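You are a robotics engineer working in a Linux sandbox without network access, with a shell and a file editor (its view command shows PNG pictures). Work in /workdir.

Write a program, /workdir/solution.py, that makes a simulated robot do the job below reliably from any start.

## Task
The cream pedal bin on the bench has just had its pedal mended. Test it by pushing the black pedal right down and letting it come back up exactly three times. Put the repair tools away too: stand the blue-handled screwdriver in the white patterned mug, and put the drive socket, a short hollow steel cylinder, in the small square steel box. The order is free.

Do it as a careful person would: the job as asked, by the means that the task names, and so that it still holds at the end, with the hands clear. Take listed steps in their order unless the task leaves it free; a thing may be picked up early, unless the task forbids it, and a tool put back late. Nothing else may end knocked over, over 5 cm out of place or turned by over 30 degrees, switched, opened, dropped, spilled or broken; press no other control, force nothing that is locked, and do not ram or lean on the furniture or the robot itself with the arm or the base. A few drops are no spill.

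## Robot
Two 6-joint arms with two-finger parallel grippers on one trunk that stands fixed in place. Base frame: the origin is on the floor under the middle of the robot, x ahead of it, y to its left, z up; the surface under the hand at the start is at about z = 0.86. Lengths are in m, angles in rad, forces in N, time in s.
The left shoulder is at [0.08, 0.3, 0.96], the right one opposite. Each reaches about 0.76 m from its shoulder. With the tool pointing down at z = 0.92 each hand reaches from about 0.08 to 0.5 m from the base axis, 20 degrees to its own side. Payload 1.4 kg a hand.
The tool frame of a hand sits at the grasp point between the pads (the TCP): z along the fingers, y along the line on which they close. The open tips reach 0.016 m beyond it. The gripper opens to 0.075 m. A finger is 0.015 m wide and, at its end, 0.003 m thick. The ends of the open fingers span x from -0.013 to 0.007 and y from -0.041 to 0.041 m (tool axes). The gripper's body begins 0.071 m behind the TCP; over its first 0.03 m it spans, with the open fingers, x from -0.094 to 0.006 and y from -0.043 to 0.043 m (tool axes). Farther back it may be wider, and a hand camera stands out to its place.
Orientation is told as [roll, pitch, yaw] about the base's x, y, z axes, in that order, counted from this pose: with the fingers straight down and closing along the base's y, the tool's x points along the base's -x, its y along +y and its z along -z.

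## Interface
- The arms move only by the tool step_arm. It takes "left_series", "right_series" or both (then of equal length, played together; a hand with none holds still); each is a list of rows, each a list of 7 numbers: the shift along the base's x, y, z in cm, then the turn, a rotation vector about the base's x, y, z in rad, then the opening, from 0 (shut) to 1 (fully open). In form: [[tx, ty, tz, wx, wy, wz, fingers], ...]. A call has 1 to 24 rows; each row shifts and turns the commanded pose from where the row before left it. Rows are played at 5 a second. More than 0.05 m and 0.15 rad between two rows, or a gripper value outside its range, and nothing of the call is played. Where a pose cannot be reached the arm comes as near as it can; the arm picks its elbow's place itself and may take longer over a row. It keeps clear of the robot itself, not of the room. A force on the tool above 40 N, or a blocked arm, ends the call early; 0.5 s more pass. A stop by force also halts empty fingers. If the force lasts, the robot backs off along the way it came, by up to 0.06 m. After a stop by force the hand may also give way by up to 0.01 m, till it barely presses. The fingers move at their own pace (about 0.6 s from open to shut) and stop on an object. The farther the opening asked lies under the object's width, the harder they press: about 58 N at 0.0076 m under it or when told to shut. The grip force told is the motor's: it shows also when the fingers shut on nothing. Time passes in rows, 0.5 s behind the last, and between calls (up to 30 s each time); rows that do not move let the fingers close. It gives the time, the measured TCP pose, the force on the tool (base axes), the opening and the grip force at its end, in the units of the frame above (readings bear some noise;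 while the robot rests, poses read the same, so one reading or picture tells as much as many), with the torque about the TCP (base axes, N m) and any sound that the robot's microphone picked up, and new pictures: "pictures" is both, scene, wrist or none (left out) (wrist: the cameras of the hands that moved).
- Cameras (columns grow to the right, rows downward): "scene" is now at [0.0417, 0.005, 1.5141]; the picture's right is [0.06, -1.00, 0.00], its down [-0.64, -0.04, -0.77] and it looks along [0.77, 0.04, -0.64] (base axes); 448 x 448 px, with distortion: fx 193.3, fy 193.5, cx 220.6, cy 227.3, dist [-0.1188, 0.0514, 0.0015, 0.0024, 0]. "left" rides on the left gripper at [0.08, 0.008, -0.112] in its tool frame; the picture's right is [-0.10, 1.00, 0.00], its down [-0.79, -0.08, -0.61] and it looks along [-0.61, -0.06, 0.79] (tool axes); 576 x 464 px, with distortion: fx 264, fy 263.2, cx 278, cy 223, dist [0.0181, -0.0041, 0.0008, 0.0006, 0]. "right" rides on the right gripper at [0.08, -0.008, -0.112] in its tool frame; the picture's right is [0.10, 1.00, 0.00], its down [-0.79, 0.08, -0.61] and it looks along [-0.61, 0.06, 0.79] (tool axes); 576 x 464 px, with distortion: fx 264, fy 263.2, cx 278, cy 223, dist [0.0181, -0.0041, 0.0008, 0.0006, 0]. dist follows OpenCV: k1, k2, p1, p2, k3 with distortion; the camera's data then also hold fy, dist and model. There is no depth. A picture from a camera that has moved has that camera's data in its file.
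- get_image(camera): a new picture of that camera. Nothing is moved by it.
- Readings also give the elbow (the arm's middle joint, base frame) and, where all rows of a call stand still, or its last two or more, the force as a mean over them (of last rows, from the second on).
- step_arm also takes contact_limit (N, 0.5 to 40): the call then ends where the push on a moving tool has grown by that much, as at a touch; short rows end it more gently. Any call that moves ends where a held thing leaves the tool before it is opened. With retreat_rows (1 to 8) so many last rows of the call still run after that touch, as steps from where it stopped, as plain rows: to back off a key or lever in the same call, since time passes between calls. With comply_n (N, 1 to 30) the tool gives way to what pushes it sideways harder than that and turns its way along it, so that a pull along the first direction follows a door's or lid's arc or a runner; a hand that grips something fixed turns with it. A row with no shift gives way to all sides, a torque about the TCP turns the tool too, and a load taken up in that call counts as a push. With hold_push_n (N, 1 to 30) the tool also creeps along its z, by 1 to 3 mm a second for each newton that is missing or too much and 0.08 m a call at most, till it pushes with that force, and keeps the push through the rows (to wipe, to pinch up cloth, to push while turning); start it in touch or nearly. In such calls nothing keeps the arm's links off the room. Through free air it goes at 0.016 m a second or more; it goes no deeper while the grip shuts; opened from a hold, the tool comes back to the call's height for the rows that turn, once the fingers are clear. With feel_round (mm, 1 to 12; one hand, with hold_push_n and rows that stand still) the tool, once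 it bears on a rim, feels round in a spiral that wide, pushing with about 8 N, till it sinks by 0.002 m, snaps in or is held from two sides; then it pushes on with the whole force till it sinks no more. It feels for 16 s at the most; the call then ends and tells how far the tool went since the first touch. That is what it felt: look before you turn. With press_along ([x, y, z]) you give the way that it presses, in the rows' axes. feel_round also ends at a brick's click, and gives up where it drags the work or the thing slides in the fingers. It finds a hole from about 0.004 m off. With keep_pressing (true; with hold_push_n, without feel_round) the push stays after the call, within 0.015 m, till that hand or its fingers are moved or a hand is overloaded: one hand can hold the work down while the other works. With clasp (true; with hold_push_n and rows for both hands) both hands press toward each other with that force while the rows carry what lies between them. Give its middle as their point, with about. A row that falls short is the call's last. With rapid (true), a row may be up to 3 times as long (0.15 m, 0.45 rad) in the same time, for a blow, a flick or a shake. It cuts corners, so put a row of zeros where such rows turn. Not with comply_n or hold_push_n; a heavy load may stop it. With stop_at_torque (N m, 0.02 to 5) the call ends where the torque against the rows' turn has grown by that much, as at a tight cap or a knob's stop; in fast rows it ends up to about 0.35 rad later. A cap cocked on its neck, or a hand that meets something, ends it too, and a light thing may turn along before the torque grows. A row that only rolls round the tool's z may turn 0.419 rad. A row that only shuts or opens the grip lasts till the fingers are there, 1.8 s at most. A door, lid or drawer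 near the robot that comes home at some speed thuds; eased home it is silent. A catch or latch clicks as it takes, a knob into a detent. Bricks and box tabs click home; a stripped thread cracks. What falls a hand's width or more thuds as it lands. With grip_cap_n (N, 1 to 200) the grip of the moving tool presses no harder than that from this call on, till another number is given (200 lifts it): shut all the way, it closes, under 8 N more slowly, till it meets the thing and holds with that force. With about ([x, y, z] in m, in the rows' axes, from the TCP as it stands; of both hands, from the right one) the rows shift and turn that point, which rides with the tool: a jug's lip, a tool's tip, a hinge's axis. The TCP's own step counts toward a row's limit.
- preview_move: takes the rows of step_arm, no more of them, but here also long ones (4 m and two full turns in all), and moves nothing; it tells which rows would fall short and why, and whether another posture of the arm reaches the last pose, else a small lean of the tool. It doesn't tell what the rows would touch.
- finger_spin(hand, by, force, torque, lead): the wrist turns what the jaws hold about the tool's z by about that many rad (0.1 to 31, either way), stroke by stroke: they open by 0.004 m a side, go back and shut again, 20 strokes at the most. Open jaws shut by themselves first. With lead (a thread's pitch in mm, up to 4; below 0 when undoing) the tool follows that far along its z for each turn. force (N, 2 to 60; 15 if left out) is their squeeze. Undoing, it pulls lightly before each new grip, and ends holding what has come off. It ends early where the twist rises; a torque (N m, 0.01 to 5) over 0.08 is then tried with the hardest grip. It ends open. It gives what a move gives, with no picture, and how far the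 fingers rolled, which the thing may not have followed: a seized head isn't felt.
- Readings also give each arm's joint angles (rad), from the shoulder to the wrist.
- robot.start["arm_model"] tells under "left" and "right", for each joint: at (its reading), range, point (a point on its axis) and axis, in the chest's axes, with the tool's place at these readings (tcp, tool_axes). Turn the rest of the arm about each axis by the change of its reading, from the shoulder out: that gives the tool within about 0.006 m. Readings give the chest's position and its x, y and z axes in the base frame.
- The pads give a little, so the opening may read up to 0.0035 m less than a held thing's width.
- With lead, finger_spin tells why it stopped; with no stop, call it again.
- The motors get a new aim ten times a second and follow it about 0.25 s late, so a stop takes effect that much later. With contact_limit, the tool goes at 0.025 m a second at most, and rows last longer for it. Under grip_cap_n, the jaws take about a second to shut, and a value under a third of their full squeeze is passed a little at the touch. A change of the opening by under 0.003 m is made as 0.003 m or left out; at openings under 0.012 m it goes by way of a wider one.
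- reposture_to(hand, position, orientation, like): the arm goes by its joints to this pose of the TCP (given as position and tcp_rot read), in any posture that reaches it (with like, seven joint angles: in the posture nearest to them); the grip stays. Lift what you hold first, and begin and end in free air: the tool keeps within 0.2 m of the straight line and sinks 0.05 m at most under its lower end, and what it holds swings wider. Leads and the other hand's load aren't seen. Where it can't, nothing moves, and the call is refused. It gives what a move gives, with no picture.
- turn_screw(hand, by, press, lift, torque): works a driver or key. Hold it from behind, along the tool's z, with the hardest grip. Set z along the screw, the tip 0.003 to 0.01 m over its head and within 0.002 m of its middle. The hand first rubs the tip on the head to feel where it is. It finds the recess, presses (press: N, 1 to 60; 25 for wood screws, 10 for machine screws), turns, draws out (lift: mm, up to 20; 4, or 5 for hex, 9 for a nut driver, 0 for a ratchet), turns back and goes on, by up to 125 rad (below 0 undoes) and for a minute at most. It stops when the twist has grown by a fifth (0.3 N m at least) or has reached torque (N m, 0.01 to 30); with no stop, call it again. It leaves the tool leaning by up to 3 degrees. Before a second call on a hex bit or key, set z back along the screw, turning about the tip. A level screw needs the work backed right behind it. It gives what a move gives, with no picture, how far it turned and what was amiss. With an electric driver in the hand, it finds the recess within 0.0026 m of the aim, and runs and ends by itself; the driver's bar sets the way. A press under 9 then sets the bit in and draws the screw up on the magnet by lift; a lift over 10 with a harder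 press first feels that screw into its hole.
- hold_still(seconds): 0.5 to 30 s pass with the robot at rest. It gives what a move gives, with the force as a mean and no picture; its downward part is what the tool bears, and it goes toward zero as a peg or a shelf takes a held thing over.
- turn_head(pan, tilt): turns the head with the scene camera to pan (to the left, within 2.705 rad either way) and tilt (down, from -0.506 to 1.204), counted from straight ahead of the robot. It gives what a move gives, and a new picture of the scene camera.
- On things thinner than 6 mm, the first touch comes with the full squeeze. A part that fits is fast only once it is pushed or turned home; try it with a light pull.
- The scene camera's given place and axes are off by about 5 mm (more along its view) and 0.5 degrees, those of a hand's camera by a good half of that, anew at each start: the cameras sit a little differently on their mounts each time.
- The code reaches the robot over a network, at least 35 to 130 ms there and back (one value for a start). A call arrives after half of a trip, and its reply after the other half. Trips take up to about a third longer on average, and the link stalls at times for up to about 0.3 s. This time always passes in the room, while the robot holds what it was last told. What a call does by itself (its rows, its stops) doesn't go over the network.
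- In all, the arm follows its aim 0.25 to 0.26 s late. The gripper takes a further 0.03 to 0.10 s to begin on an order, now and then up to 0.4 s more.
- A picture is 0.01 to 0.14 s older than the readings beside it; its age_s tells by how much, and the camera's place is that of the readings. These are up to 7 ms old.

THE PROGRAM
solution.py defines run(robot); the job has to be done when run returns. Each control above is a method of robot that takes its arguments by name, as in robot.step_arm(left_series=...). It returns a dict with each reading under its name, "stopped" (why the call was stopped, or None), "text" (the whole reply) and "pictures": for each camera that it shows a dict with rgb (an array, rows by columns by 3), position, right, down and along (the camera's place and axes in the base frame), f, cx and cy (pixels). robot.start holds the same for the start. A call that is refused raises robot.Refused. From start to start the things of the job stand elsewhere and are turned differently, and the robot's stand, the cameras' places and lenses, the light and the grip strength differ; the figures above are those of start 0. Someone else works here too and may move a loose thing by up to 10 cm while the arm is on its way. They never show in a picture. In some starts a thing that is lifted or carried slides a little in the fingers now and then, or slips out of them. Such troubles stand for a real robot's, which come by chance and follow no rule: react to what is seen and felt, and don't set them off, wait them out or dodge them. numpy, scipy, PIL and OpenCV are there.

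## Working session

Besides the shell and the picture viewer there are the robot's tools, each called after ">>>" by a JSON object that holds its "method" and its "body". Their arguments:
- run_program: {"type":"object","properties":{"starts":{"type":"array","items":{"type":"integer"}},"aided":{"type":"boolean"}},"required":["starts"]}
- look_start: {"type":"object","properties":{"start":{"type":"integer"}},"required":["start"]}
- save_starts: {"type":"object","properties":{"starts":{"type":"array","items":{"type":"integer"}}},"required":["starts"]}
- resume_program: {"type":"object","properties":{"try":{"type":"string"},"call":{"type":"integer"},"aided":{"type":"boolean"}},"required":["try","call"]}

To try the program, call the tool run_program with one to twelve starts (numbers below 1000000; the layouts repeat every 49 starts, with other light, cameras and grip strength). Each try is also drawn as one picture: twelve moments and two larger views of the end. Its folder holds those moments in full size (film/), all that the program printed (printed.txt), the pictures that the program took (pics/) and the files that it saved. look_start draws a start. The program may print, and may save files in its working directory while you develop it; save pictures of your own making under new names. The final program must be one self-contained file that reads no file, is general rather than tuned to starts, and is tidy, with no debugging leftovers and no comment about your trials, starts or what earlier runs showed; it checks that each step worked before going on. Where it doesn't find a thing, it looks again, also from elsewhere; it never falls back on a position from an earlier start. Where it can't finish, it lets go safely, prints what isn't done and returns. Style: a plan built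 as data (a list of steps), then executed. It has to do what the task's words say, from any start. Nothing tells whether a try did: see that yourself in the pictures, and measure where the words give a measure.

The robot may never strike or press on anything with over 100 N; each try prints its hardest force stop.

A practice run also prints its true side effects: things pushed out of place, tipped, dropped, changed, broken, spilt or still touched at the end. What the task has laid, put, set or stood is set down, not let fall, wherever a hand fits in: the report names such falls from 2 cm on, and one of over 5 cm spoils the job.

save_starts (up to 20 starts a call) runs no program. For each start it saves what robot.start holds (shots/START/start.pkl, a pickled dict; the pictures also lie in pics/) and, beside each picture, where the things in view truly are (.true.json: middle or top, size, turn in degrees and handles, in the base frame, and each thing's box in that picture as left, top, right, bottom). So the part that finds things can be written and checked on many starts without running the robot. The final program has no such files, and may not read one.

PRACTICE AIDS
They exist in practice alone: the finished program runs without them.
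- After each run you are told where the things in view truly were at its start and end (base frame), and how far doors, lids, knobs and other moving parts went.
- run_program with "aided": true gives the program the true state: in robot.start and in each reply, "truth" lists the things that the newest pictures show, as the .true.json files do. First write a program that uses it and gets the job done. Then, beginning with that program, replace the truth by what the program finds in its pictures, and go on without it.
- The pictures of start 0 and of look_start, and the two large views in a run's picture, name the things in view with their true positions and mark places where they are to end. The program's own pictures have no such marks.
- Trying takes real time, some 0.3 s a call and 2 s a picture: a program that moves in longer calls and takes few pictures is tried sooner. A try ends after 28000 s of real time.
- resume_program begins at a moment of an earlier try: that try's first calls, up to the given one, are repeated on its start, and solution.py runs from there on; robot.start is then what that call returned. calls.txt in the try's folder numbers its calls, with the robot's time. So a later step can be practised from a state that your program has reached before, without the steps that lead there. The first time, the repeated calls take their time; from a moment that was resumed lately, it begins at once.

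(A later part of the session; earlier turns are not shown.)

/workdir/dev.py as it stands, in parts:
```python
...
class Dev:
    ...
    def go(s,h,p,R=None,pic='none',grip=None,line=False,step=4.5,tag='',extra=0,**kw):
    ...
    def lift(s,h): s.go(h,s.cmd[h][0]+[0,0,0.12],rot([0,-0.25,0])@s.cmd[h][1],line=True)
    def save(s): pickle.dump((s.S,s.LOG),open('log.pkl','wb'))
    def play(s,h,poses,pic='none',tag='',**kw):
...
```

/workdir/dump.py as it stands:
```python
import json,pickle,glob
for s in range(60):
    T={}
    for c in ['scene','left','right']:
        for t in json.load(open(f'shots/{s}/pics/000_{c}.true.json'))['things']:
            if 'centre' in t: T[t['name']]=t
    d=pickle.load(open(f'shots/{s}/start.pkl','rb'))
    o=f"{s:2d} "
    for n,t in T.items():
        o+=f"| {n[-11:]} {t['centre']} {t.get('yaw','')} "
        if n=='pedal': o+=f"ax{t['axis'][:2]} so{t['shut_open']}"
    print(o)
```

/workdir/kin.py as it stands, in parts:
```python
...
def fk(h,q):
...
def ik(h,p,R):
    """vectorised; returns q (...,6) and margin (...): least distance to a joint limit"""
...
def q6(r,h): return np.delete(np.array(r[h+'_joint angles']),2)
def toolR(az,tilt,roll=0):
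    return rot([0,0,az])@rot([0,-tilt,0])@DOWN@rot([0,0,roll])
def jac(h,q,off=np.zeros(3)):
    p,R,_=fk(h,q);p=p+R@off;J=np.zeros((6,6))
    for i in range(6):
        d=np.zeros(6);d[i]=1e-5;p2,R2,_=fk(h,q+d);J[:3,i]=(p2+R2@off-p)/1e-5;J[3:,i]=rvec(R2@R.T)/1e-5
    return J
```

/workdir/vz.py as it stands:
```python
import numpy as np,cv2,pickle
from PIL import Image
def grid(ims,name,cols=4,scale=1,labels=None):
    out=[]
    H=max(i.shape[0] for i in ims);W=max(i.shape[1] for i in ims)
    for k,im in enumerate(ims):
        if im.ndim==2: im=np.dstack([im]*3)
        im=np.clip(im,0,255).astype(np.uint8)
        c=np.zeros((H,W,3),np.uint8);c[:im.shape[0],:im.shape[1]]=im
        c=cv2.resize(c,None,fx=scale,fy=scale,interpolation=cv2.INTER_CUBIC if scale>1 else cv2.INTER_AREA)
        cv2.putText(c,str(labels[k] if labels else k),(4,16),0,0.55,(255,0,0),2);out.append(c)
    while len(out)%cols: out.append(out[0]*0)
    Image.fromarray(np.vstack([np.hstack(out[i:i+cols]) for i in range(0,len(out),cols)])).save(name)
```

View /workdir/start0/pics/000_scene.png

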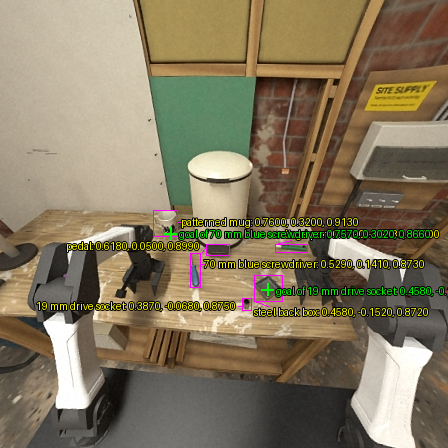

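```bash
cd /workdir; python dump.py | head -49 | cut -c1-420; ls runs; cat runs/012_start30/printed.txt
```

```text
 0 | pedal [0.618, 0.05, 0.899]  ax[0.0, -1.0] so[0.0, 6.0]| screwdriver [0.529, 0.141, 0.873] 16.0 | rive socket [0.387, -0.068, 0.875] 139.0 | el back box [0.458, -0.152, 0.872] 125.0 | voltage pen [0.679, -0.288, 0.87] 85.0 | tterned mug [0.76, 0.32, 0.913] 80.0 
 1 | pedal [0.64, -0.05, 0.899]  ax[0.0, -1.0] so[0.0, 6.0]| screwdriver [0.405, 0.162, 0.873] -134.0 | rive socket [0.465, -0.283, 0.875] 54.0 | el back box [0.625, -0.297, 0.872] -166.0 | stud finder [0.41, 0.57, 0.874] -80.0 | voltage pen [0.701, -0.388, 0.87] 85.0 | tterned mug [0.713, 0.136, 0.913] 5.0 
 2 | pedal [0.65, 0.043, 0.899]  ax[0.0, -1.0] so[0.0, 6.0]| screwdriver [0.466, 0.231, 0.873] -98.0 | rive socket [0.533, -0.101, 0.875] 157.0 | tterned mug [0.619, 0.263, 0.913] -76.0 | nder switch [0.558, 0.52, 0.893]  | stud finder [0.56, 0.52, 0.874] -80.0 | voltage pen [0.711, -0.295, 0.87] 85.0 | el back box [0.698, -0.158, 0.872] -35.0 
 3 | pedal [0.6, 0.071, 0.899]  ax[0.0, -1.0] so[0.0, 6.0]| screwdriver [0.459, 0.23, 0.873] 127.0 | rive socket [0.481, -0.124, 0.875] 79.0 | el back box [0.486, -0.214, 0.872] -176.0 | tterned mug [0.557, 0.424, 0.913] 77.0 | voltage pen [0.661, -0.267, 0.87] 85.0 | stud finder [0.51, 0.57, 0.874] -80.0 | pedal bin [0.75, 0.071, 1.032] -90.0 
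 4 | pedal [0.6, -0.068, 0.899]  ax[0.0, -1.0] so[0.0, 6.0]| screwdriver [0.449, 0.048, 0.873] -66.0 | rive socket [0.524, -0.113, 0.875] 37.0 | el back box [0.535, -0.407, 0.872] -102.0 | stud finder [0.51, 0.52, 0.874] -80.0 | voltage pen [0.661, -0.406, 0.87] 85.0 |  pen switch [0.656, -0.459, 0.884]  | tterned mug [0.735, 0.195, 0.913] 162.0 | pedal bin [0.75, -0.068, 1.032] -90.0 
 5 | pedal [0.622, -0.15, 0.899]  ax[0.0, -1.0] so[0.0, 6.0]| screwdriver [0.439, 0.17, 0.873] -41.0 | rive socket [0.5, -0.313, 0.875] 62.0 | nder switch [0.408, 0.47, 0.893]  | stud finder [0.41, 0.47, 0.874] -80.0 | el back box [0.708, -0.346, 0.872] -153.0 | tterned mug [0.595, 0.037, 0.913] 2.0 | voltage pen [0.683, -0.488, 0.87] 85.0 |  pen switch [0.678, -0.541, 0.884]  | pedal bin [0.772, -0.15, 1.032] -90.0 
 6 | pedal [0.6, -0.098, 0.899]  ax[0.0, -1.0] so[0.0, 6.0]| screwdriver [0.502, 0.055, 0.873] -171.0 | rive socket [0.462, -0.345, 0.875] 160.0 | el back box [0.55, -0.3, 0.872] -166.0 | tterned mug [0.626, 0.171, 0.913] 51.0 | stud finder [0.51, 0.57, 0.874] -80.0 | voltage pen [0.661, -0.436, 0.87] 85.0 |  pen switch [0.656, -0.489, 0.884]  | pedal bin [0.75, -0.098, 1.032] -90.0 
 7 | pedal [0.669, -0.05, 0.899]  ax[0.0, -1.0] so[0.0, 6.0]| screwdriver [0.585, 0.156, 0.873] -116.0 | rive socket [0.455, -0.108, 0.875] 178.0 | el back box [0.625, -0.397, 0.872] 132.0 | stud finder [0.51, 0.57, 0.874] -80.0 | tterned mug [0.721, 0.172, 0.913] -20.0 | voltage pen [0.73, -0.388, 0.87] 85.0 
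 8 | pedal [0.65, -0.162, 0.899]  ax[0.0, -1.0] so[0.0, 6.0]| screwdriver [0.555, -0.067, 0.873] 11.0 | rive socket [0.619, -0.362, 0.875] 10.0 | el back box [0.489, -0.457, 0.872] 179.0 | nder switch [0.558, 0.52, 0.893]  | stud finder [0.56, 0.52, 0.874] -80.0 | tterned mug [0.744, 0.147, 0.913] -85.0 | voltage pen [0.711, -0.5, 0.87] 85.0 |  pen switch [0.706, -0.553, 0.884]  | pedal bin [0.8, -0.162, 1.032] -90.0
 9 | pedal [0.6, -0.042, 0.899]  ax[0.0, -1.0] so[0.0, 6.0]| screwdriver [0.422, 0.263, 0.873] 105.0 | rive socket [0.422, -0.104, 0.875] 17.0 | el back box [0.539, -0.221, 0.872] -135.0 | voltage pen [0.661, -0.38, 0.87] 85.0 |  pen switch [0.656, -0.433, 0.884]  | tterned mug [0.656, 0.284, 0.913] -20.0 | pedal bin [0.75, -0.042, 1.032] -90.0 
10 | pedal [0.6, -0.001, 0.899]  ax[0.0, -1.0] so[0.0, 6.0]| screwdriver [0.55, 0.13, 0.873] 61.0 | rive socket [0.545, -0.041, 0.875] -116.0 | tterned mug [0.539, 0.313, 0.913] -128.0 | el back box [0.595, -0.248, 0.872] -179.0 | voltage pen [0.661, -0.339, 0.87] 85.0 | stud finder [0.51, 0.57, 0.874] -80.0 
11 | pedal [0.6, 0.014, 0.899]  ax[0.0, -1.0] so[0.0, 6.0]| screwdriver [0.457, 0.154, 0.873] -11.0 | rive socket [0.434, -0.036, 0.875] -180.0 | el back box [0.462, -0.159, 0.872] -101.0 | voltage pen [0.661, -0.324, 0.87] 85.0 | tterned mug [0.726, 0.311, 0.913] -58.0 
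12 | pedal [0.6, 0.13, 0.899]  ax[0.0, -1.0] so[0.0, 6.0]| screwdriver [0.5, 0.248, 0.873] -171.0 | rive socket [0.614, -0.027, 0.875] 91.0 | tterned mug [0.603, 0.446, 0.913] 91.0 | voltage pen [0.661, -0.208, 0.87] 85.0 | el back box [0.486, 0.013, 0.872] 61.0 | pedal bin [0.75, 0.13, 1.032] -90.0 
13 | pedal [0.6, 0.07, 0.899]  ax[0.0, -1.0] so[0.0, 6.0]| screwdriver [0.465, 0.305, 0.873] 101.0 | rive socket [0.53, -0.054, 0.875] 100.0 | tterned mug [0.57, 0.294, 0.913] 77.0 | el back box [0.491, -0.139, 0.872] 152.0 | voltage pen [0.661, -0.268, 0.87] 85.0 | stud finder [0.51, 0.57, 0.874] -80.0 | pedal bin [0.75, 0.07, 1.032] -90.0 
14 | pedal [0.6, -0.137, 0.899]  ax[0.0, -1.0] so[0.0, 6.0]| screwdriver [0.459, 0.032, 0.873] 55.0 | rive socket [0.524, -0.203, 0.875] -49.0 | el back box [0.516, -0.462, 0.872] -155.0 | stud finder [0.51, 0.57, 0.874] -80.0 | voltage pen [0.661, -0.475, 0.87] 85.0 | tterned mug [0.659, 0.118, 0.913] 131.0 |  pen switch [0.656, -0.528, 0.884]  | pedal bin [0.75, -0.137, 1.032] -90.0 
15 | pedal [0.65, -0.081, 0.899]  ax[0.0, -1.0] so[0.0, 6.0]| screwdriver [0.558, 0.104, 0.873] 16.0 | rive socket [0.538, -0.078, 0.875] -76.0 | el back box [0.612, -0.352, 0.872] 6.0 | tterned mug [0.654, 0.254, 0.913] 13.0 | voltage pen [0.711, -0.419, 0.87] 85.0 |  pen switch [0.706, -0.472, 0.884]  | stud finder [0.56, 0.62, 0.874] -80.0 
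16 | pedal [0.642, -0.05, 0.899]  ax[0.0, -1.0] so[0.0, 6.0]| screwdriver [0.551, 0.205, 0.873] 128.0 | rive socket [0.524, -0.268, 0.875] -51.0 | el back box [0.536, -0.192, 0.872] 98.0 | voltage pen [0.703, -0.388, 0.87] 85.0 |  pen switch [0.698, -0.441, 0.884]  | tterned mug [0.732, 0.192, 0.913] 27.0 | stud finder [0.61, 0.57, 0.874] -80.0 
17 | pedal [0.644, 0.15, 0.899]  ax[0.0, -1.0] so[0.0, 6.0]| screwdriver [0.519, 0.317, 0.873] 169.0 | rive socket [0.567, 0.029, 0.875] 86.0 | el back box [0.571, -0.13, 0.872] -30.0 | voltage pen [0.705, -0.188, 0.87] 85.0 | tterned mug [0.779, 0.38, 0.913] 61.0 | pedal bin [0.794, 0.15, 1.032] -90.0 
18 | pedal [0.645, 0.0, 0.899]  ax[0.0, -1.0] so[0.0, 6.0]| screwdriver [0.497, 0.085, 0.873] 164.0 | rive socket [0.451, -0.211, 0.875] 80.0 | el back box [0.544, -0.27, 0.872] -83.0 | tterned mug [0.599, 0.261, 0.913] 0.0 | voltage pen [0.706, -0.338, 0.87] 85.0 
19 | pedal [0.75, -0.037, 0.899]  ax[0.0, -1.0] so[0.0, 6.0]| screwdriver [0.578, 0.166, 0.873] 114.0 | rive socket [0.68, -0.014, 0.875] 146.0 | el back box [0.582, -0.279, 0.872] 85.0 | tterned mug [0.643, 0.345, 0.913] 102.0 | stud finder [0.66, 0.62, 0.874] -80.0 | voltage pen [0.811, -0.375, 0.87] 85.0 |  pen switch [0.806, -0.428, 0.884]  
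20 | pedal [0.6, 0.012, 0.899]  ax[0.0, -1.0] so[0.0, 6.0]| screwdriver [0.451, 0.199, 0.873] 96.0 | rive socket [0.478, -0.123, 0.875] -51.0 | el back box [0.58, -0.297, 0.872] -79.0 | tterned mug [0.62, 0.315, 0.913] 125.0 | voltage pen [0.661, -0.326, 0.87] 85.0 | stud finder [0.51, 0.57, 0.874] -80.0 
21 | pedal [0.609, 0.05, 0.899]  ax[0.0, -1.0] so[0.0, 6.0]| screwdriver [0.453, 0.251, 0.873] 48.0 | rive socket [0.549, -0.184, 0.875] 104.0 | el back box [0.49, -0.285, 0.872] -169.0 | voltage pen [0.67, -0.288, 0.87] 85.0 | tterned mug [0.746, 0.337, 0.913] -159.0 | pedal bin [0.759, 0.05, 1.032] -90.0 
22 | pedal [0.55, 0.089, 0.899]  ax[0.0, -1.0] so[0.0, 6.0]| screwdriver [0.451, 0.249, 0.873] 82.0 | rive socket [0.378, 0.05, 0.875] -136.0 | voltage pen [0.611, -0.249, 0.87] 85.0 | tterned mug [0.62, 0.345, 0.913] 129.0 | el back box [0.469, -0.038, 0.872] 73.0 | stud finder [0.46, 0.57, 0.874] -80.0 | pedal bin [0.7, 0.089, 1.032] -90.0 
23 | pedal [0.6, -0.122, 0.899]  ax[0.0, -1.0] so[0.0, 6.0]| screwdriver [0.426, 0.097, 0.873] 73.0 | rive socket [0.428, -0.177, 0.875] -52.0 | el back box [0.465, -0.33, 0.872] -23.0 | tterned mug [0.602, 0.174, 0.913] -20.0 | stud finder [0.51, 0.57, 0.874] -80.0 | voltage pen [0.661, -0.46, 0.87] 85.0 |  pen switch [0.656, -0.513, 0.884]  
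24 | pedal [0.631, 0.05, 0.899]  ax[0.0, -1.0] so[0.0, 6.0]| screwdriver [0.453, 0.176, 0.873] -104.0 | rive socket [0.414, -0.039, 0.875] -145.0 | el back box [0.611, -0.228, 0.872] 11.0 | tterned mug [0.654, 0.262, 0.913] 112.0 | voltage pen [0.692, -0.288, 0.87] 85.0 
25 | pedal [0.663, -0.05, 0.899]  ax[0.0, -1.0] so[0.0, 6.0]| screwdriver [0.453, 0.272, 0.873] -58.0 | rive socket [0.581, -0.072, 0.875] 3.0 | el back box [0.691, -0.237, 0.872] 1.0 | voltage pen [0.724, -0.388, 0.87] 85.0 | stud finder [0.51, 0.57, 0.874] -80.0 |  pen switch [0.719, -0.441, 0.884]  | tterned mug [0.689, 0.345, 0.913] 10.0 
26 | pedal [0.449, 0.47, 0.899]  ax[0.71, -0.71] so[0.0, 6.0]| screwdriver [0.233, 0.498, 0.873] -150.0 | rive socket [0.484, 0.337, 0.875] 130.0 | tterned mug [0.307, 0.754, 0.913] -51.0 | nder switch [-0.008, 0.798, 0.893]  | stud finder [-0.007, 0.799, 0.874] -35.0 | pedal bin [0.555, 0.576, 1.032] -45.0 
27 | pedal [0.465, -0.536, 0.899]  ax[-0.71, -0.71] so[0.0, 6.0]| screwdriver [0.561, -0.176, 0.873] 21.0 | rive socket [0.406, -0.431, 0.875] -83.0 | el back box [0.319, -0.657, 0.872] -131.0 | voltage pen [0.27, -0.818, 0.87] 40.0 | pedal bin [0.571, -0.642, 1.032] -135.0 
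28 | pedal [0.635, -0.05, 0.899]  ax[0.0, -1.0] so[0.0, 6.0]| screwdriver [0.469, 0.124, 0.873] -178.0 | rive socket [0.62, -0.149, 0.875] -35.0 | el back box [0.536, -0.268, 0.872] 165.0 | tterned mug [0.514, 0.262, 0.913] 169.0 | stud finder [0.46, 0.57, 0.874] -80.0 | voltage pen [0.696, -0.388, 0.87] 85.0 
29 | pedal [0.672, 0.0, 0.899]  ax[0.0, -1.0] so[0.0, 6.0]| screwdriver [0.416, 0.196, 0.873] -75.0 | rive socket [0.556, -0.061, 0.875] 57.0 | el back box [0.628, -0.237, 0.872] 83.0 | voltage pen [0.733, -0.338, 0.87] 85.0 | tterned mug [0.747, 0.276, 0.913] -137.0 
30 | pedal [0.559, 0.05, 0.899]  ax[0.0, -1.0] so[0.0, 6.0]| screwdriver [0.448, 0.214, 0.873] -142.0 | rive socket [0.424, -0.037, 0.875] 86.0 | el back box [0.512, -0.151, 0.872] -24.0 | voltage pen [0.62, -0.288, 0.87] 85.0 | tterned mug [0.697, 0.277, 0.913] 18.0 | pedal bin [0.709, 0.05, 1.032] -90.0 
31 | pedal [0.6, -0.028, 0.899]  ax[0.0, -1.0] so[0.0, 6.0]| screwdriver [0.468, 0.279, 0.873] -14.0 | rive socket [0.545, -0.066, 0.875] 63.0 | el back box [0.538, -0.366, 0.872] -43.0 | tterned mug [0.53, 0.15, 0.913] 117.0 | stud finder [0.51, 0.52, 0.874] -80.0 | voltage pen [0.661, -0.366, 0.87] 85.0 | pedal bin [0.75, -0.028, 1.032] -90.0 
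32 | pedal [0.6, 0.004, 0.899]  ax[0.0, -1.0] so[0.0, 6.0]| screwdriver [0.433, 0.204, 0.873] -94.0 | rive socket [0.412, 0.006, 0.875] 36.0 | el back box [0.488, -0.201, 0.872] -8.0 | tterned mug [0.535, 0.294, 0.913] 96.0 | voltage pen [0.661, -0.334, 0.87] 85.0 | stud finder [0.51, 0.57, 0.874] -80.0 
33 | pedal [0.484, -0.554, 0.899]  ax[-0.71, -0.71] so[0.0, 6.0]| screwdriver [0.472, -0.269, 0.873] -118.0 | rive socket [0.234, -0.566, 0.875] 23.0 | el back box [0.394, -0.746, 0.872] 115.0 | voltage pen [0.288, -0.836, 0.87] 40.0 | pedal bin [0.59, -0.66, 1.032] -135.0 
34 | pedal [0.527, -0.05, 0.899]  ax[0.0, -1.0] so[0.0, 6.0]| screwdriver [0.457, 0.072, 0.873] -90.0 | rive socket [0.425, -0.127, 0.875] 61.0 | el back box [0.487, -0.249, 0.872] 92.0 | tterned mug [0.591, 0.323, 0.913] 66.0 | voltage pen [0.588, -0.388, 0.87] 85.0 | stud finder [0.51, 0.57, 0.874] -80.0 | pedal bin [0.677, -0.05, 1.032] -90.0 
35 | pedal [0.677, -0.05, 0.899]  ax[0.0, -1.0] so[0.0, 6.0]| screwdriver [0.597, 0.3, 0.873] 67.0 | rive socket [0.447, -0.073, 0.875] -62.0 | el back box [0.666, -0.24, 0.872] 33.0 | voltage pen [0.738, -0.388, 0.87] 85.0 |  pen switch [0.733, -0.441, 0.884]  | tterned mug [0.795, 0.295, 0.913] -3.0 
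36 | pedal [0.686, -0.1, 0.899]  ax[0.0, -1.0] so[0.0, 6.0]| screwdriver [0.45, 0.077, 0.873] -118.0 | rive socket [0.573, -0.158, 0.875] 83.0 | el back box [0.595, -0.345, 0.872] 166.0 | nder switch [0.508, 0.52, 0.893]  | stud finder [0.51, 0.52, 0.874] -80.0 | tterned mug [0.716, 0.143, 0.913] -77.0 | voltage pen [0.747, -0.438, 0.87] 85.0 |  pen switch [0.742, -0.491, 0.884]  
37 | pedal [0.688, -0.15, 0.899]  ax[0.0, -1.0] so[0.0, 6.0]| screwdriver [0.458, 0.079, 0.873] -114.0 | rive socket [0.506, -0.294, 0.875] -132.0 | nder switch [0.508, 0.47, 0.893]  | stud finder [0.51, 0.47, 0.874] -80.0 | el back box [0.623, -0.307, 0.872] -5.0 | tterned mug [0.788, 0.227, 0.913] 3.0 | voltage pen [0.749, -0.488, 0.87] 85.0 |  pen switch [0.744, -0.541, 0.884]  
38 | pedal [0.612, -0.05, 0.899]  ax[0.0, -1.0] so[0.0, 6.0]| screwdriver [0.478, 0.243, 0.873] -83.0 | rive socket [0.376, -0.129, 0.875] 148.0 | el back box [0.481, -0.289, 0.872] 32.0 | stud finder [0.46, 0.57, 0.874] -80.0 | voltage pen [0.673, -0.388, 0.87] 85.0 | tterned mug [0.753, 0.216, 0.913] -27.0 | pedal bin [0.762, -0.05, 1.032] -90.0 
39 | pedal [0.668, 0.05, 0.899]  ax[0.0, -1.0] so[0.0, 6.0]| screwdriver [0.535, 0.207, 0.873] 59.0 | rive socket [0.527, 0.047, 0.875] -149.0 | el back box [0.521, -0.26, 0.872] -87.0 | tterned mug [0.679, 0.293, 0.913] 79.0 | voltage pen [0.729, -0.288, 0.87] 85.0 
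40 | pedal [0.684, -0.1, 0.899]  ax[0.0, -1.0] so[0.0, 6.0]| screwdriver [0.454, 0.169, 0.873] 98.0 | rive socket [0.568, -0.051, 0.875] -41.0 | el back box [0.586, -0.276, 0.872] -28.0 | stud finder [0.51, 0.52, 0.874] -80.0 | tterned mug [0.696, 0.177, 0.913] 129.0 | voltage pen [0.745, -0.438, 0.87] 85.0 |  pen switch [0.74, -0.491, 0.884]  
41 | pedal [0.734, -0.05, 0.899]  ax[0.0, -1.0] so[0.0, 6.0]| screwdriver [0.524, 0.096, 0.873] 113.0 | rive socket [0.494, -0.146, 0.875] 103.0 | el back box [0.676, -0.378, 0.872] -155.0 | stud finder [0.51, 0.57, 0.874] -80.0 | tterned mug [0.714, 0.357, 0.913] 163.0 | voltage pen [0.795, -0.388, 0.87] 85.0 |  pen switch [0.79, -0.441, 0.884]  
42 | pedal [0.622, -0.1, 0.899]  ax[0.0, -1.0] so[0.0, 6.0]| screwdriver [0.489, 0.228, 0.873] 66.0 | rive socket [0.534, -0.164, 0.875] 110.0 | el back box [0.521, -0.357, 0.872] -118.0 | stud finder [0.46, 0.52, 0.874] -80.0 | tterned mug [0.696, 0.249, 0.913] 178.0 | voltage pen [0.683, -0.438, 0.87] 85.0 |  pen switch [0.678, -0.491, 0.884]  | pedal bin [0.772, -0.1, 1.032] -90.0 
43 | pedal [0.734, -0.05, 0.899]  ax[0.0, -1.0] so[0.0, 6.0]| screwdriver [0.531, 0.094, 0.873] 46.0 | rive socket [0.663, -0.097, 0.875] 82.0 | el back box [0.571, -0.235, 0.872] 118.0 | stud finder [0.51, 0.57, 0.874] -80.0 | tterned mug [0.73, 0.245, 0.913] 160.0 | voltage pen [0.795, -0.388, 0.87] 85.0 |  pen switch [0.79, -0.441, 0.884]  
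44 | pedal [0.363, -0.556, 0.899]  ax[-0.71, -0.71] so[0.0, 6.0]| screwdriver [0.477, -0.222, 0.873] 76.0 | rive socket [0.144, -0.536, 0.875] -58.0 | el back box [0.098, -0.704, 0.872] -172.0 | voltage pen [0.168, -0.838, 0.87] 40.0 | pedal bin [0.47, -0.662, 1.032] -135.0 | tterned mug [0.567, -0.454, 0.913] 172.0 | dal bin lid [0.469, -0.661, 1.223]  
45 | pedal [0.62, 0.05, 0.899]  ax[0.0, -1.0] so[0.0, 6.0]| screwdriver [0.476, 0.224, 0.873] 64.0 | rive socket [0.484, -0.097, 0.875] -92.0 | el back box [0.585, -0.306, 0.872] -12.0 | voltage pen [0.681, -0.288, 0.87] 85.0 | tterned mug [0.721, 0.293, 0.913] 137.0 | pedal bin [0.77, 0.05, 1.032] -90.0 
46 | pedal [0.55, 0.092, 0.899]  ax[0.0, -1.0] so[0.0, 6.0]| screwdriver [0.451, 0.291, 0.873] -77.0 | rive socket [0.501, 0.07, 0.875] 53.0 | el back box [0.463, -0.194, 0.872] 93.0 | tterned mug [0.557, 0.452, 0.913] 9.0 | voltage pen [0.611, -0.246, 0.87] 85.0 | pedal bin [0.7, 0.092, 1.032] -90.0 
47 | pedal [0.6, 0.098, 0.899]  ax[0.0, -1.0] so[0.0, 6.0]| screwdriver [0.523, 0.29, 0.873] -79.0 | rive socket [0.551, -0.012, 0.875] -147.0 | el back box [0.497, -0.204, 0.872] 86.0 | voltage pen [0.661, -0.24, 0.87] 85.0 | tterned mug [0.696, 0.354, 0.913] -134.0 | pedal bin [0.75, 0.098, 1.032] -90.0 
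48 | pedal [0.589, -0.15, 0.899]  ax[0.0, -1.0] so[0.0, 6.0]| screwdriver [0.465, 0.213, 0.873] -17.0 | rive socket [0.506, -0.273, 0.875] 91.0 | el back box [0.557, -0.353, 0.872] -178.0 | nder switch [0.408, 0.47, 0.893]  | stud finder [0.41, 0.47, 0.874] -80.0 | voltage pen [0.65, -0.488, 0.87] 85.0 |  pen switch [0.645, -0.541, 0.884]  | pedal bin [0.739, -0.15, 1.032] -90.0 | tterned mug [0.755, 0.103, 0.913] 12
004_start44
005_start0
006_start0
007_start0
008_start0
009_start0
010_start0
010_start34
011_start0
012_start132
012_start22
012_start30
012_start34
012_start46
012_start71
012_start83
012_start95
F2 z0.9267 Fz0.6 a-0.0 |F4 z0.917 Fz2.2 a0.0 |F6 z0.9162 Fz5.2 a0.0 |F9 z0.9149 Fz7.1 a0.0 |F11 z0.9142 Fz9.1 a0.0 |F13 z0.9136 Fz7.9 a0.0 |F15 z0.9201 Fz0.2 a-0.0 |stopped in row 2 (left hand): the arm was blocked (hand on something outside); the commanded pose is now the measured oneException ignored on flushing sys.stdout:
BrokenPipeError: [Errno 32] Broken pipe
```

```bash
cd /workdir; cat > /tmp/i.py <<'E'
import sys;sys.path.insert(0,'/workdir')
from dev import *
for s in [30,46,95,22,34]:
    S,L=pickle.load(open(f'/workdir/runs/012_start{s}/log.pkl','rb'))
    print('start',s)
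    for h,p,R,r in L[2:]:
        if p is None: continue
        qc=ik(h,p,R)[0];q=q6(r,h)
        print(np.array(r[h+'_position']),'cmd',p,'dq',(qc-q).round(3),'F',r[h+'_force'],'T',r[h+'_ft_torque'],(r['stopped'] or '')[:30])
    print(q)
E
python /tmp/i.py; cat runs/012_start30/calls.txt | cut -c1-300
```

```text
start 30
[0.5318 0.057  0.9433] cmd [0.5372 0.0549 0.9477] dq [-0.001  0.011 -0.024 -0.    -0.    -0.004] F [-6.2, 2.5, -0.1] T [0.06, 0.13, 0.05] 
[0.5373 0.0543 0.9341] cmd [0.5372 0.0549 0.9277] dq [-0.001  0.011  0.002 -0.003 -0.    -0.004] F [-0.7, -1.1, 2.7] T [0.05, 0.04, 0.07] 
[0.5328 0.0565 0.9267] cmd [0.5318 0.0577 0.9217] dq [-0.001  0.008  0.     0.005 -0.003 -0.004] F [-1.7, 0.4, 0.6] T [-0.04, -0.04, 0.0] 
[0.5311 0.057  0.917 ] cmd [0.5259 0.0607 0.9023] dq [-0.003  0.019  0.008  0.013 -0.003 -0.004] F [-1.6, 0.8, 2.2] T [-0.01, 0.05, 0.01] 
[0.5361 0.0539 0.9162] cmd [0.5193 0.0641 0.881 ] dq [-0.003  0.037  0.022  0.057 -0.003 -0.004] F [1.5, -0.2, 5.2] T [-0.01, 0.04, 0.04] 
[0.5363 0.0537 0.9149] cmd [0.5094 0.0692 0.8633] dq [-0.003  0.054  0.033  0.087 -0.003 -0.002] F [-0.9, 1.0, 7.1] T [0.0, 0.03, 0.02] 
[0.5386 0.0523 0.9142] cmd [0.5023 0.0728 0.8512] dq [-0.003  0.062  0.038  0.128 -0.003 -0.002] F [-4.3, 2.9, 9.1] T [-0.06, -0.03, -0.04] 
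[0.5403 0.0522 0.9136] cmd [0.495  0.0766 0.8399] dq [-0.001  0.071  0.045  0.156 -0.001 -0.004] F [-3.2, 1.3, 7.9] T [-0.05, -0.18, 0.03] 
[0.5466 0.0478 0.9201] cmd [0.4875 0.0805 0.8291] dq [-0.003  0.082  0.053  0.217 -0.003 -0.004] F [0.1, -0.3, 0.2] T [-0.09, -0.07, 0.02] stopped in row 2 (left hand): 
[ 0.48   0.489  1.735 -0.049  1.583  0.012]
start 46
[0.5214 0.0943 0.9457] cmd [0.5279 0.0963 0.9477] dq [-0.011  0.01  -0.013 -0.01  -0.01  -0.01 ] F [-6.7, 0.8, -0.7] T [0.05, 0.12, 0.05] 
[0.5288 0.0936 0.9384] cmd [0.5279 0.0963 0.9277] dq [-0.006  0.015  0.013 -0.012 -0.008 -0.009] F [-0.4, -1.2, 2.2] T [0.02, 0.11, 0.05] 
[0.5282 0.0944 0.9382] cmd [0.5224 0.0987 0.9267] dq [-0.004  0.011  0.003  0.033 -0.003 -0.003] F [-0.7, -0.4, 1.4] T [-0.05, -0.02, 0.03] 
[0.5277 0.0939 0.9376] cmd [0.5165 0.1012 0.915 ] dq [-0.006  0.023  0.01   0.05  -0.003 -0.003] F [-0.9, -0.1, 2.0] T [0.02, 0.11, 0.02] 
[0.5274 0.0946 0.9368] cmd [0.5104 0.1039 0.9032] dq [-0.004  0.033  0.021  0.063 -0.001 -0.003] F [-2.6, 0.3, 3.6] T [0.02, -0.05, 0.02] 
[0.5272 0.0949 0.9356] cmd [0.5006 0.1082 0.8862] dq [-0.004  0.048  0.036  0.086 -0.004 -0.002] F [-2.1, -0.7, 7.0] T [0.02, 0.1, -0.01] 
[0.5282 0.0946 0.9345] cmd [0.4937 0.1112 0.8746] dq [-0.004  0.06   0.043  0.113 -0.004 -0.003] F [-5.1, 1.2, 7.6] T [0.04, 0.03, 0.01] 
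[0.5296 0.0937 0.9341] cmd [0.4865 0.1143 0.8635] dq [-0.004  0.071  0.049  0.142 -0.004 -0.003] F [-2.0, 0.8, 11.4] T [0.03, 0.06, 0.01] 
[0.5303 0.094  0.9326] cmd [0.4791 0.1175 0.8533] dq [-0.004  0.078  0.054  0.169 -0.006 -0.003] F [-4.1, 1.0, 12.9] T [0.02, 0.03, 0.04] 
[0.5319 0.0931 0.9318] cmd [0.4714 0.1209 0.8425] dq [-0.004  0.087  0.064  0.194 -0.006 -0.003] F [-4.8, 1.4, 13.5] T [-0.01, 0.01, 0.01] 
[0.5417 0.091  0.9404] cmd [0.4634 0.1244 0.8327] dq [-0.002  0.097  0.079  0.261 -0.011  0.   ] F [-2.4, 1.1, 1.0] T [-0.02, -0.12, 0.02] stopped in row 2 (left hand): 
[ 0.415  0.374  1.822 -0.035  1.59   0.007]
start 95
[0.5239 0.0969 0.9458] cmd [0.5279 0.0963 0.9477] dq [-0.002  0.008 -0.013 -0.003 -0.001 -0.007] F [-3.7, 1.2, -0.1] T [0.01, 0.06, 0.07] 
[0.53   0.0944 0.9382] cmd [0.5279 0.0963 0.9277] dq [-0.002  0.015  0.01  -0.003 -0.001 -0.007] F [-0.9, -0.6, 1.6] T [0.0, 0.11, 0.03] 
[0.5278 0.0953 0.938 ] cmd [0.5224 0.0987 0.9265] dq [-0.001  0.012  0.004  0.028 -0.001 -0.005] F [-6.9, 3.2, 0.5] T [-0.03, -0.08, 0.05] 
[0.5273 0.0952 0.9375] cmd [0.5165 0.1012 0.9148] dq [-0.002  0.023  0.014  0.042 -0.001 -0.005] F [-1.7, 0.2, 2.6] T [-0.07, 0.04, 0.01] 
[0.5279 0.0951 0.9368] cmd [0.5104 0.1039 0.9031] dq [-0.002  0.033  0.021  0.063 -0.    -0.003] F [1.1, -1.5, 5.3] T [-0.02, 0.09, 0.01] 
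[0.5281 0.0948 0.9353] cmd [0.5006 0.1082 0.8862] dq [-0.002  0.048  0.032  0.093  0.001 -0.003] F [-3.7, 0.6, 6.9] T [0.0, -0.01, 0.01] 
[0.5294 0.0946 0.9349] cmd [0.4937 0.1112 0.8743] dq [-0.002  0.06   0.042  0.119 -0.002  0.   ] F [0.4, -0.8, 10.0] T [0.04, 0.09, 0.01] 
[0.53   0.0944 0.9341] cmd [0.4866 0.1143 0.8639] dq [-0.002  0.07   0.047  0.145 -0.002 -0.002] F [-0.5, -0.8, 9.9] T [0.05, 0.09, 0.03] 
[0.5316 0.0939 0.9328] cmd [0.4791 0.1175 0.8533] dq [-0.001  0.077  0.054  0.177 -0.001 -0.002] F [0.3, -1.0, 11.2] T [-0.03, 0.04, 0.03] 
[0.5331 0.0931 0.9318] cmd [0.4714 0.1209 0.8427] dq [-0.002  0.086  0.061  0.205 -0.001 -0.002] F [-0.2, -0.5, 13.6] T [0.01, 0.05, -0.01] 
[0.534  0.0934 0.9301] cmd [0.4634 0.1244 0.8327] dq [-0.001  0.094  0.07   0.229 -0.004 -0.002] F [-3.6, 0.9, 13.7] T [0.02, -0.03, 0.03] 
[0.5417 0.0909 0.9389] cmd [0.4552 0.128  0.8224] dq [-0.002  0.112  0.074  0.298 -0.013  0.002] F [-0.3, -0.3, 3.9] T [0.01, -0.04, 0.04] stopped in row 2 (left hand): 
[ 0.415  0.372  1.84  -0.061  1.592  0.005]
start 22
[0.5228 0.0988 0.9447] cmd [0.5279 0.0933 0.9477] dq [ 0.006  0.01  -0.015 -0.016  0.002  0.005] F [-8.1, 2.2, -3.3] T [0.02, 0.04, 0.08] 
[0.5297 0.0938 0.9331] cmd [0.5279 0.0933 0.9277] dq [ 0.001  0.005  0.011 -0.01  -0.     0.005] F [-0.6, -0.5, 2.5] T [0.06, 0.06, -0.03] 
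[0.5252 0.0957 0.9285] cmd [0.5223 0.0958 0.9214] dq [ 0.001  0.009  0.003  0.008 -0.     0.005] F [1.1, -0.5, 1.4] T [0.0, -0.03, 0.01] 
[0.5191 0.0987 0.911 ] cmd [0.5163 0.0985 0.9054] dq [ 0.003  0.005  0.009 -0.003  0.002  0.004] F [3.6, -1.6, 1.7] T [0.06, 0.09, 0.05] 
[0.5186 0.0984 0.905 ] cmd [0.5093 0.1016 0.8771] dq [ 0.001  0.041  0.022 -0.001 -0.     0.004] F [-3.9, 2.5, 9.7] T [-0.04, -0.05, 0.0] 
[0.5183 0.0988 0.9025] cmd [0.4986 0.1063 0.8553] dq [ 0.001  0.07   0.026  0.036 -0.     0.004] F [-4.5, 3.0, 13.1] T [-0.05, -0.17, 0.0] 
[0.5184 0.0995 0.8998] cmd [0.4912 0.1096 0.8427] dq [ 0.003  0.082  0.033  0.053 -0.001  0.005] F [-10.5, 5.5, 12.7] T [-0.09, -0.12, 0.01] 
[0.5182 0.1001 0.8934] cmd [0.4835 0.113  0.8302] dq [ 0.004  0.087  0.037  0.077 -0.001  0.004] F [-7.3, 3.6, 14.0] T [-0.02, -0.12, 0.02] 
[0.5142 0.0993 0.8762] cmd [0.4751 0.1167 0.8147] dq [0.001 0.079 0.04  0.094 0.006 0.004] F [-4.0, 2.4, 10.1] T [-0.05, -0.26, 0.04] 
[0.5099 0.1008 0.864 ] cmd [0.4652 0.1211 0.7896] dq [0.001 0.107 0.055 0.069 0.006 0.004] F [-9.4, 4.7, 20.6] T [-0.15, -0.13, -0.07] 
[0.5085 0.1007 0.8583] cmd [0.4554 0.1254 0.7698] dq [-0.001  0.141  0.048  0.092  0.006  0.   ] F [-15.2, 6.7, 26.0] T [-0.23, -0.33, -0.09] 
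[0.5081 0.1009 0.8574] cmd [0.446  0.1296 0.7564] dq [-0.001  0.166  0.053  0.106  0.005  0.   ] F [-18.1, 9.9, 31.8] T [-0.26, -0.39, -0.07] 
[0.5126 0.099  0.8665] cmd [0.4369 0.1336 0.7478] dq [ 0.001  0.194  0.059  0.143  0.008 -0.003] F [-2.2, 0.1, 1.0] T [-0.09, -0.09, 0.01] stopped in row 2 (left hand): 
[ 0.417  0.44   1.979 -0.15   1.571  0.01 ]
start 34
[ 0.5005 -0.0568  0.9433] cmd [ 0.5053 -0.0552  0.9477] dq [-0.005  0.004 -0.012 -0.008 -0.008 -0.001] F [-5.5, -2.3, -0.5] T [-0.06, 0.07, -0.11] 
[ 0.5058 -0.0543  0.934 ] cmd [ 0.5053 -0.0552  0.9277] dq [-0.005  0.01   0.008 -0.011 -0.01  -0.001] F [0.9, 1.3, 2.5] T [-0.05, 0.06, -0.05] 
[ 0.5026 -0.0558  0.9306] cmd [ 0.5    -0.0581  0.9223] dq [-0.003  0.011  0.003  0.012 -0.001 -0.001] F [-0.2, 0.4, 2.0] T [0.02, 0.01, -0.05] 
[ 0.4972 -0.0584  0.9159] cmd [ 0.4942 -0.0613  0.9076] dq [-0.003  0.009  0.006  0.01  -0.001 -0.001] F [1.1, 0.4, 2.2] T [0.04, 0.02, -0.02] 
[ 0.497  -0.0583  0.9142] cmd [ 0.4877 -0.0649  0.8821] dq [-0.003  0.046  0.027  0.003 -0.002 -0.001] F [-4.8, -2.0, 10.3] T [0.02, 0.0, 0.01] 
[ 0.4971 -0.0584  0.9129] cmd [ 0.4778 -0.0703  0.8645] dq [-0.003  0.066  0.034  0.034 -0.002 -0.001] F [-3.5, -1.2, 13.3] T [-0.02, 0.02, -0.02] 
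[ 0.4964 -0.0584  0.9108] cmd [ 0.4709 -0.0741  0.8531] dq [-0.003  0.079  0.033  0.065  0.    -0.001] F [-5.1, -3.0, 13.4] T [-0.05, 0.01, -0.01] 
[ 0.4957 -0.0579  0.9057] cmd [ 0.4637 -0.0781  0.8412] dq [-0.005  0.084  0.039  0.086  0.    -0.001] F [-6.7, -3.8, 15.3] T [0.01, -0.04, 0.03] 
[ 0.4951 -0.0585  0.8934] cmd [ 0.4559 -0.0824  0.8269] dq [-0.003  0.081  0.046  0.108  0.005 -0.001] F [-5.1, -1.3, 13.9] T [0.03, -0.07, -0.05] 
[ 0.4921 -0.058   0.8761] cmd [ 0.447  -0.0873  0.8063] dq [-0.005  0.085  0.049  0.125  0.01  -0.003] F [-5.8, -2.8, 13.8] T [0.05, -0.2, -0.01] 
[ 0.51   0.429  1.93  -0.061  1.571  0.012]
1 1.2 s step_arm
2 3.4 s step_arm
3 4.1 s step_arm
4 5.5 s step_arm
5 6.5 s step_arm
6 7.4 s step_arm
7 8.4 s step_arm
8 9.4 s step_arm
9 10.4 s step_arm
10 11.4 s step_arm
11 12.8 s step_arm
```

```bash
cd /workdir; cat > /tmp/i.py <<'E'
import sys;sys.path.insert(0,'/workdir')
from dev import *
from vz import grid
ims=[];lab=[]
for s in [30,46,95,22,34,83]:
    S,L=pickle.load(open(f'/workdir/runs/012_start{s}/log.pkl','rb'))
    for h,p,R,r in L:
        for c,pic in r.get('pictures',{}).items():
            ims.append(pic['rgb']);lab.append(f'{s} {c}')
grid(ims,'viz/a.png',3,1,lab)
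E
python /tmp/i.py; ls runs/012_start46 runs/012_start46/film
```

```text
runs/012_start46:
calls.txt
film
film.png
log.pkl
pics
printed.txt
solution.py

runs/012_start46/film:
00_0s.png
01_0s.png
02_5s.png
03_5s.png
04_5s.png
05_5s.png
06_11s.png
07_11s.png
08_11s.png
09_11s.png
10_16s.png
11_16s.png
```

View /workdir/viz/a.png

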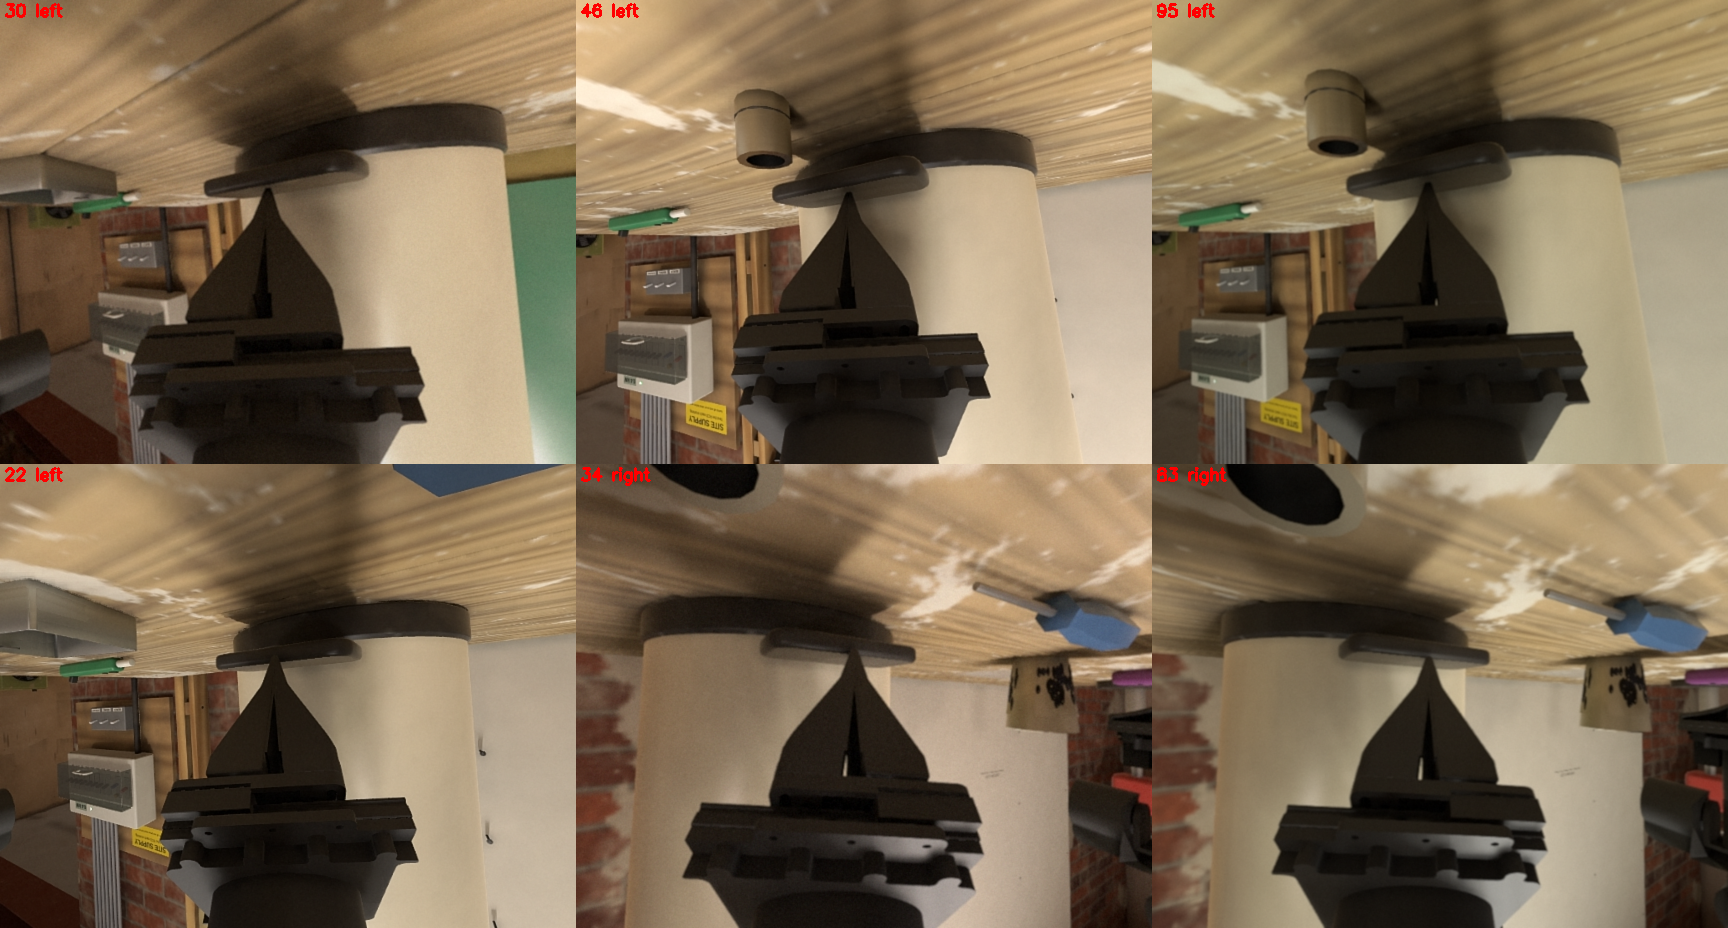

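View /workdir/runs/012_start46/film.png

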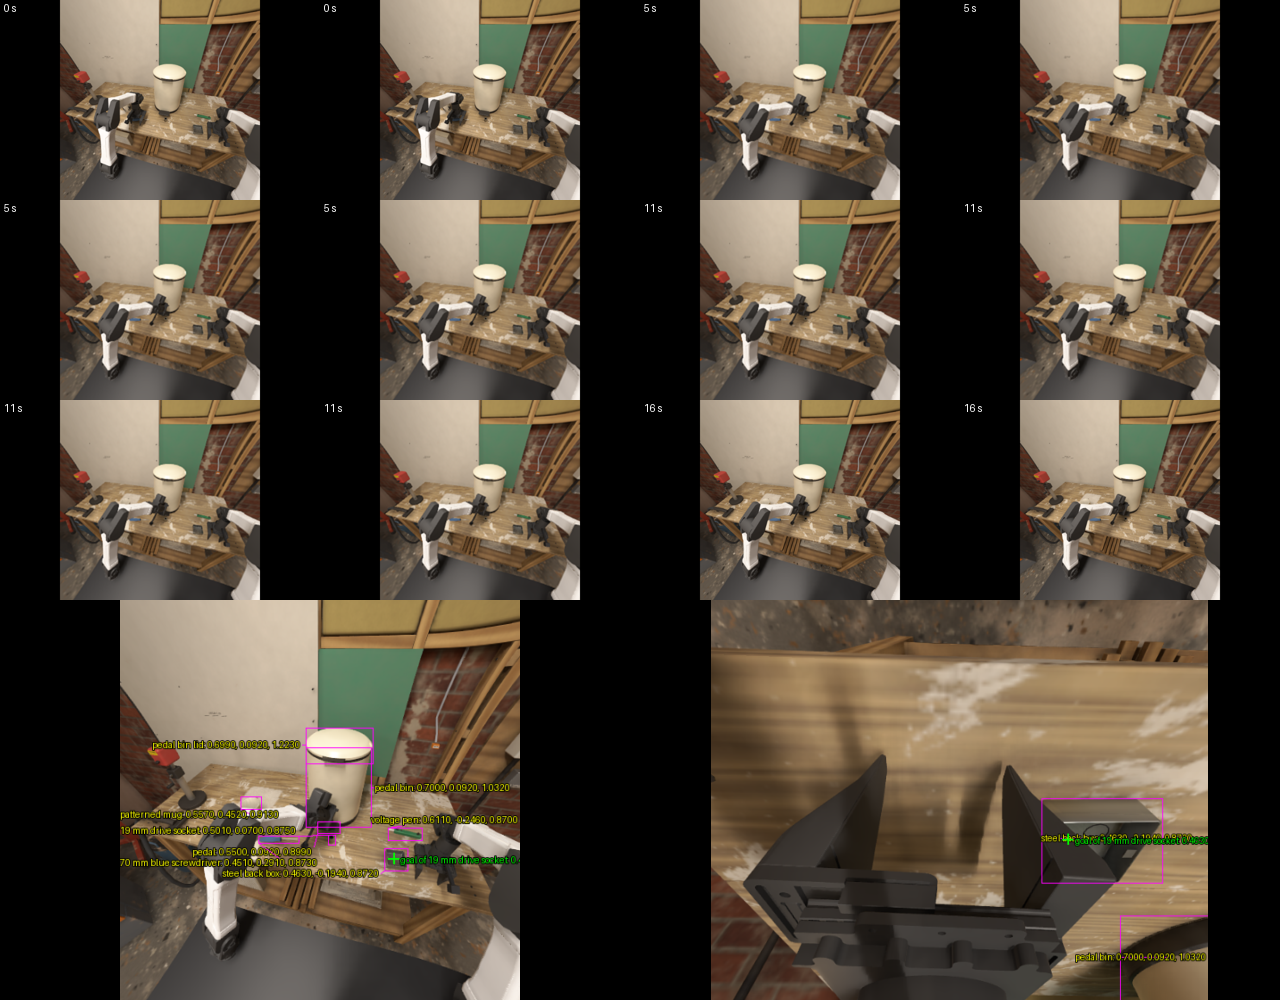

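```bash
cd /workdir; cat > solution.py <<'E'
import sys
sys.path.insert(0,'/workdir')
from dev import *
import io,contextlib,re
K=np.array([90,90,90,20,20,20.])
def run(robot):
    D=Dev(robot);h='left'
    quiet=lambda: contextlib.redirect_stdout(io.StringIO())
    R=toolR(0.2,0.75);p=np.array([0.58,0.40,0.875])
    with quiet():
        D.lift(h)
    def land():
        with quiet():
            D.go(h,D.pose(h)[0]+[0,0,0.03],line=True,grip=0)
            D.go(h,p+[0,0,0.03],R,grip=0)
            D.go(h,p+[0,0,-0.025],R,line=True,step=0.8)
        return D.pose(h)[0][2]
    def pose(F,z,fx=0,Kk=K):
        q=ik(h,[p[0],p[1],z],R)[0]
        return fk(h,q+jac(h,q,np.array([0,0,0.015]))[:3].T@(F*np.array([fx*np.cos(.2),fx*np.sin(.2),-1]))/Kk)[:2]
    def test(name,Fs,fx=0,Kk=K,**kw):
        z=land()
        P=[pose(F,z,fx,Kk) for F in Fs]
        with quiet(): r=D.play(h,P,**kw)
        m=re.search(r'row (\d+)',r['stopped'] or '');i=int(m.group(1))-1 if m else len(Fs)-1
        qc=ik(h,*P[i])[0];q=q6(r,h)
        print(name,'row',i+1,'F',Fs[i],'lag',round(np.linalg.norm(P[i][0]-r[h+'_position'])*1e3),'dq',(qc-q).round(2)[1:4],'Fr',r[h+'_force'],'p',r[h+'_position'],(r['stopped'] or '')[28:60])
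    test('ramp1',list(range(5,29)))
    test('ramp2',list(range(5,45,2)))
    test('hold13',[5,9,13]+[13]*15)
    test('hold15',[5,9,13]+[15]*15)
    test('hold17',[5,9,13]+[17]*15)
    test('hold19',[5,9,13,17]+[19]*15)
    test('hold21',[5,9,13,17]+[21]*15)
    test('hold25',[5,9,13,17,21]+[25]*15)
    K2=np.array([90,90,90,40,20,20.])
    test('k40 ramp1',list(range(5,29)),Kk=K2)
    test('k40 hold19',[5,9,13,17]+[19]*15,Kk=K2)
    test('fx ramp1',list(range(9,33)),fx=0.4)
    test('fx hold21',[5,9,13,17]+[21]*15,fx=0.4)
    test('hp',[5,9,13]+[13]*15,hold_push_n=25,press_along=[0,0,-1])
    test('hp2',[5,9,13,17,21]+[21]*15,hold_push_n=25,press_along=[0,0,-1],keep_pressing=True)
    test('comply',[5,9,13,17,21]+[25]*15,comply_n=30)
    test('rapid',[5,9,13,17,21]+[25]*15,rapid=True)
    D.save()
E
```

```text
(no output)
```

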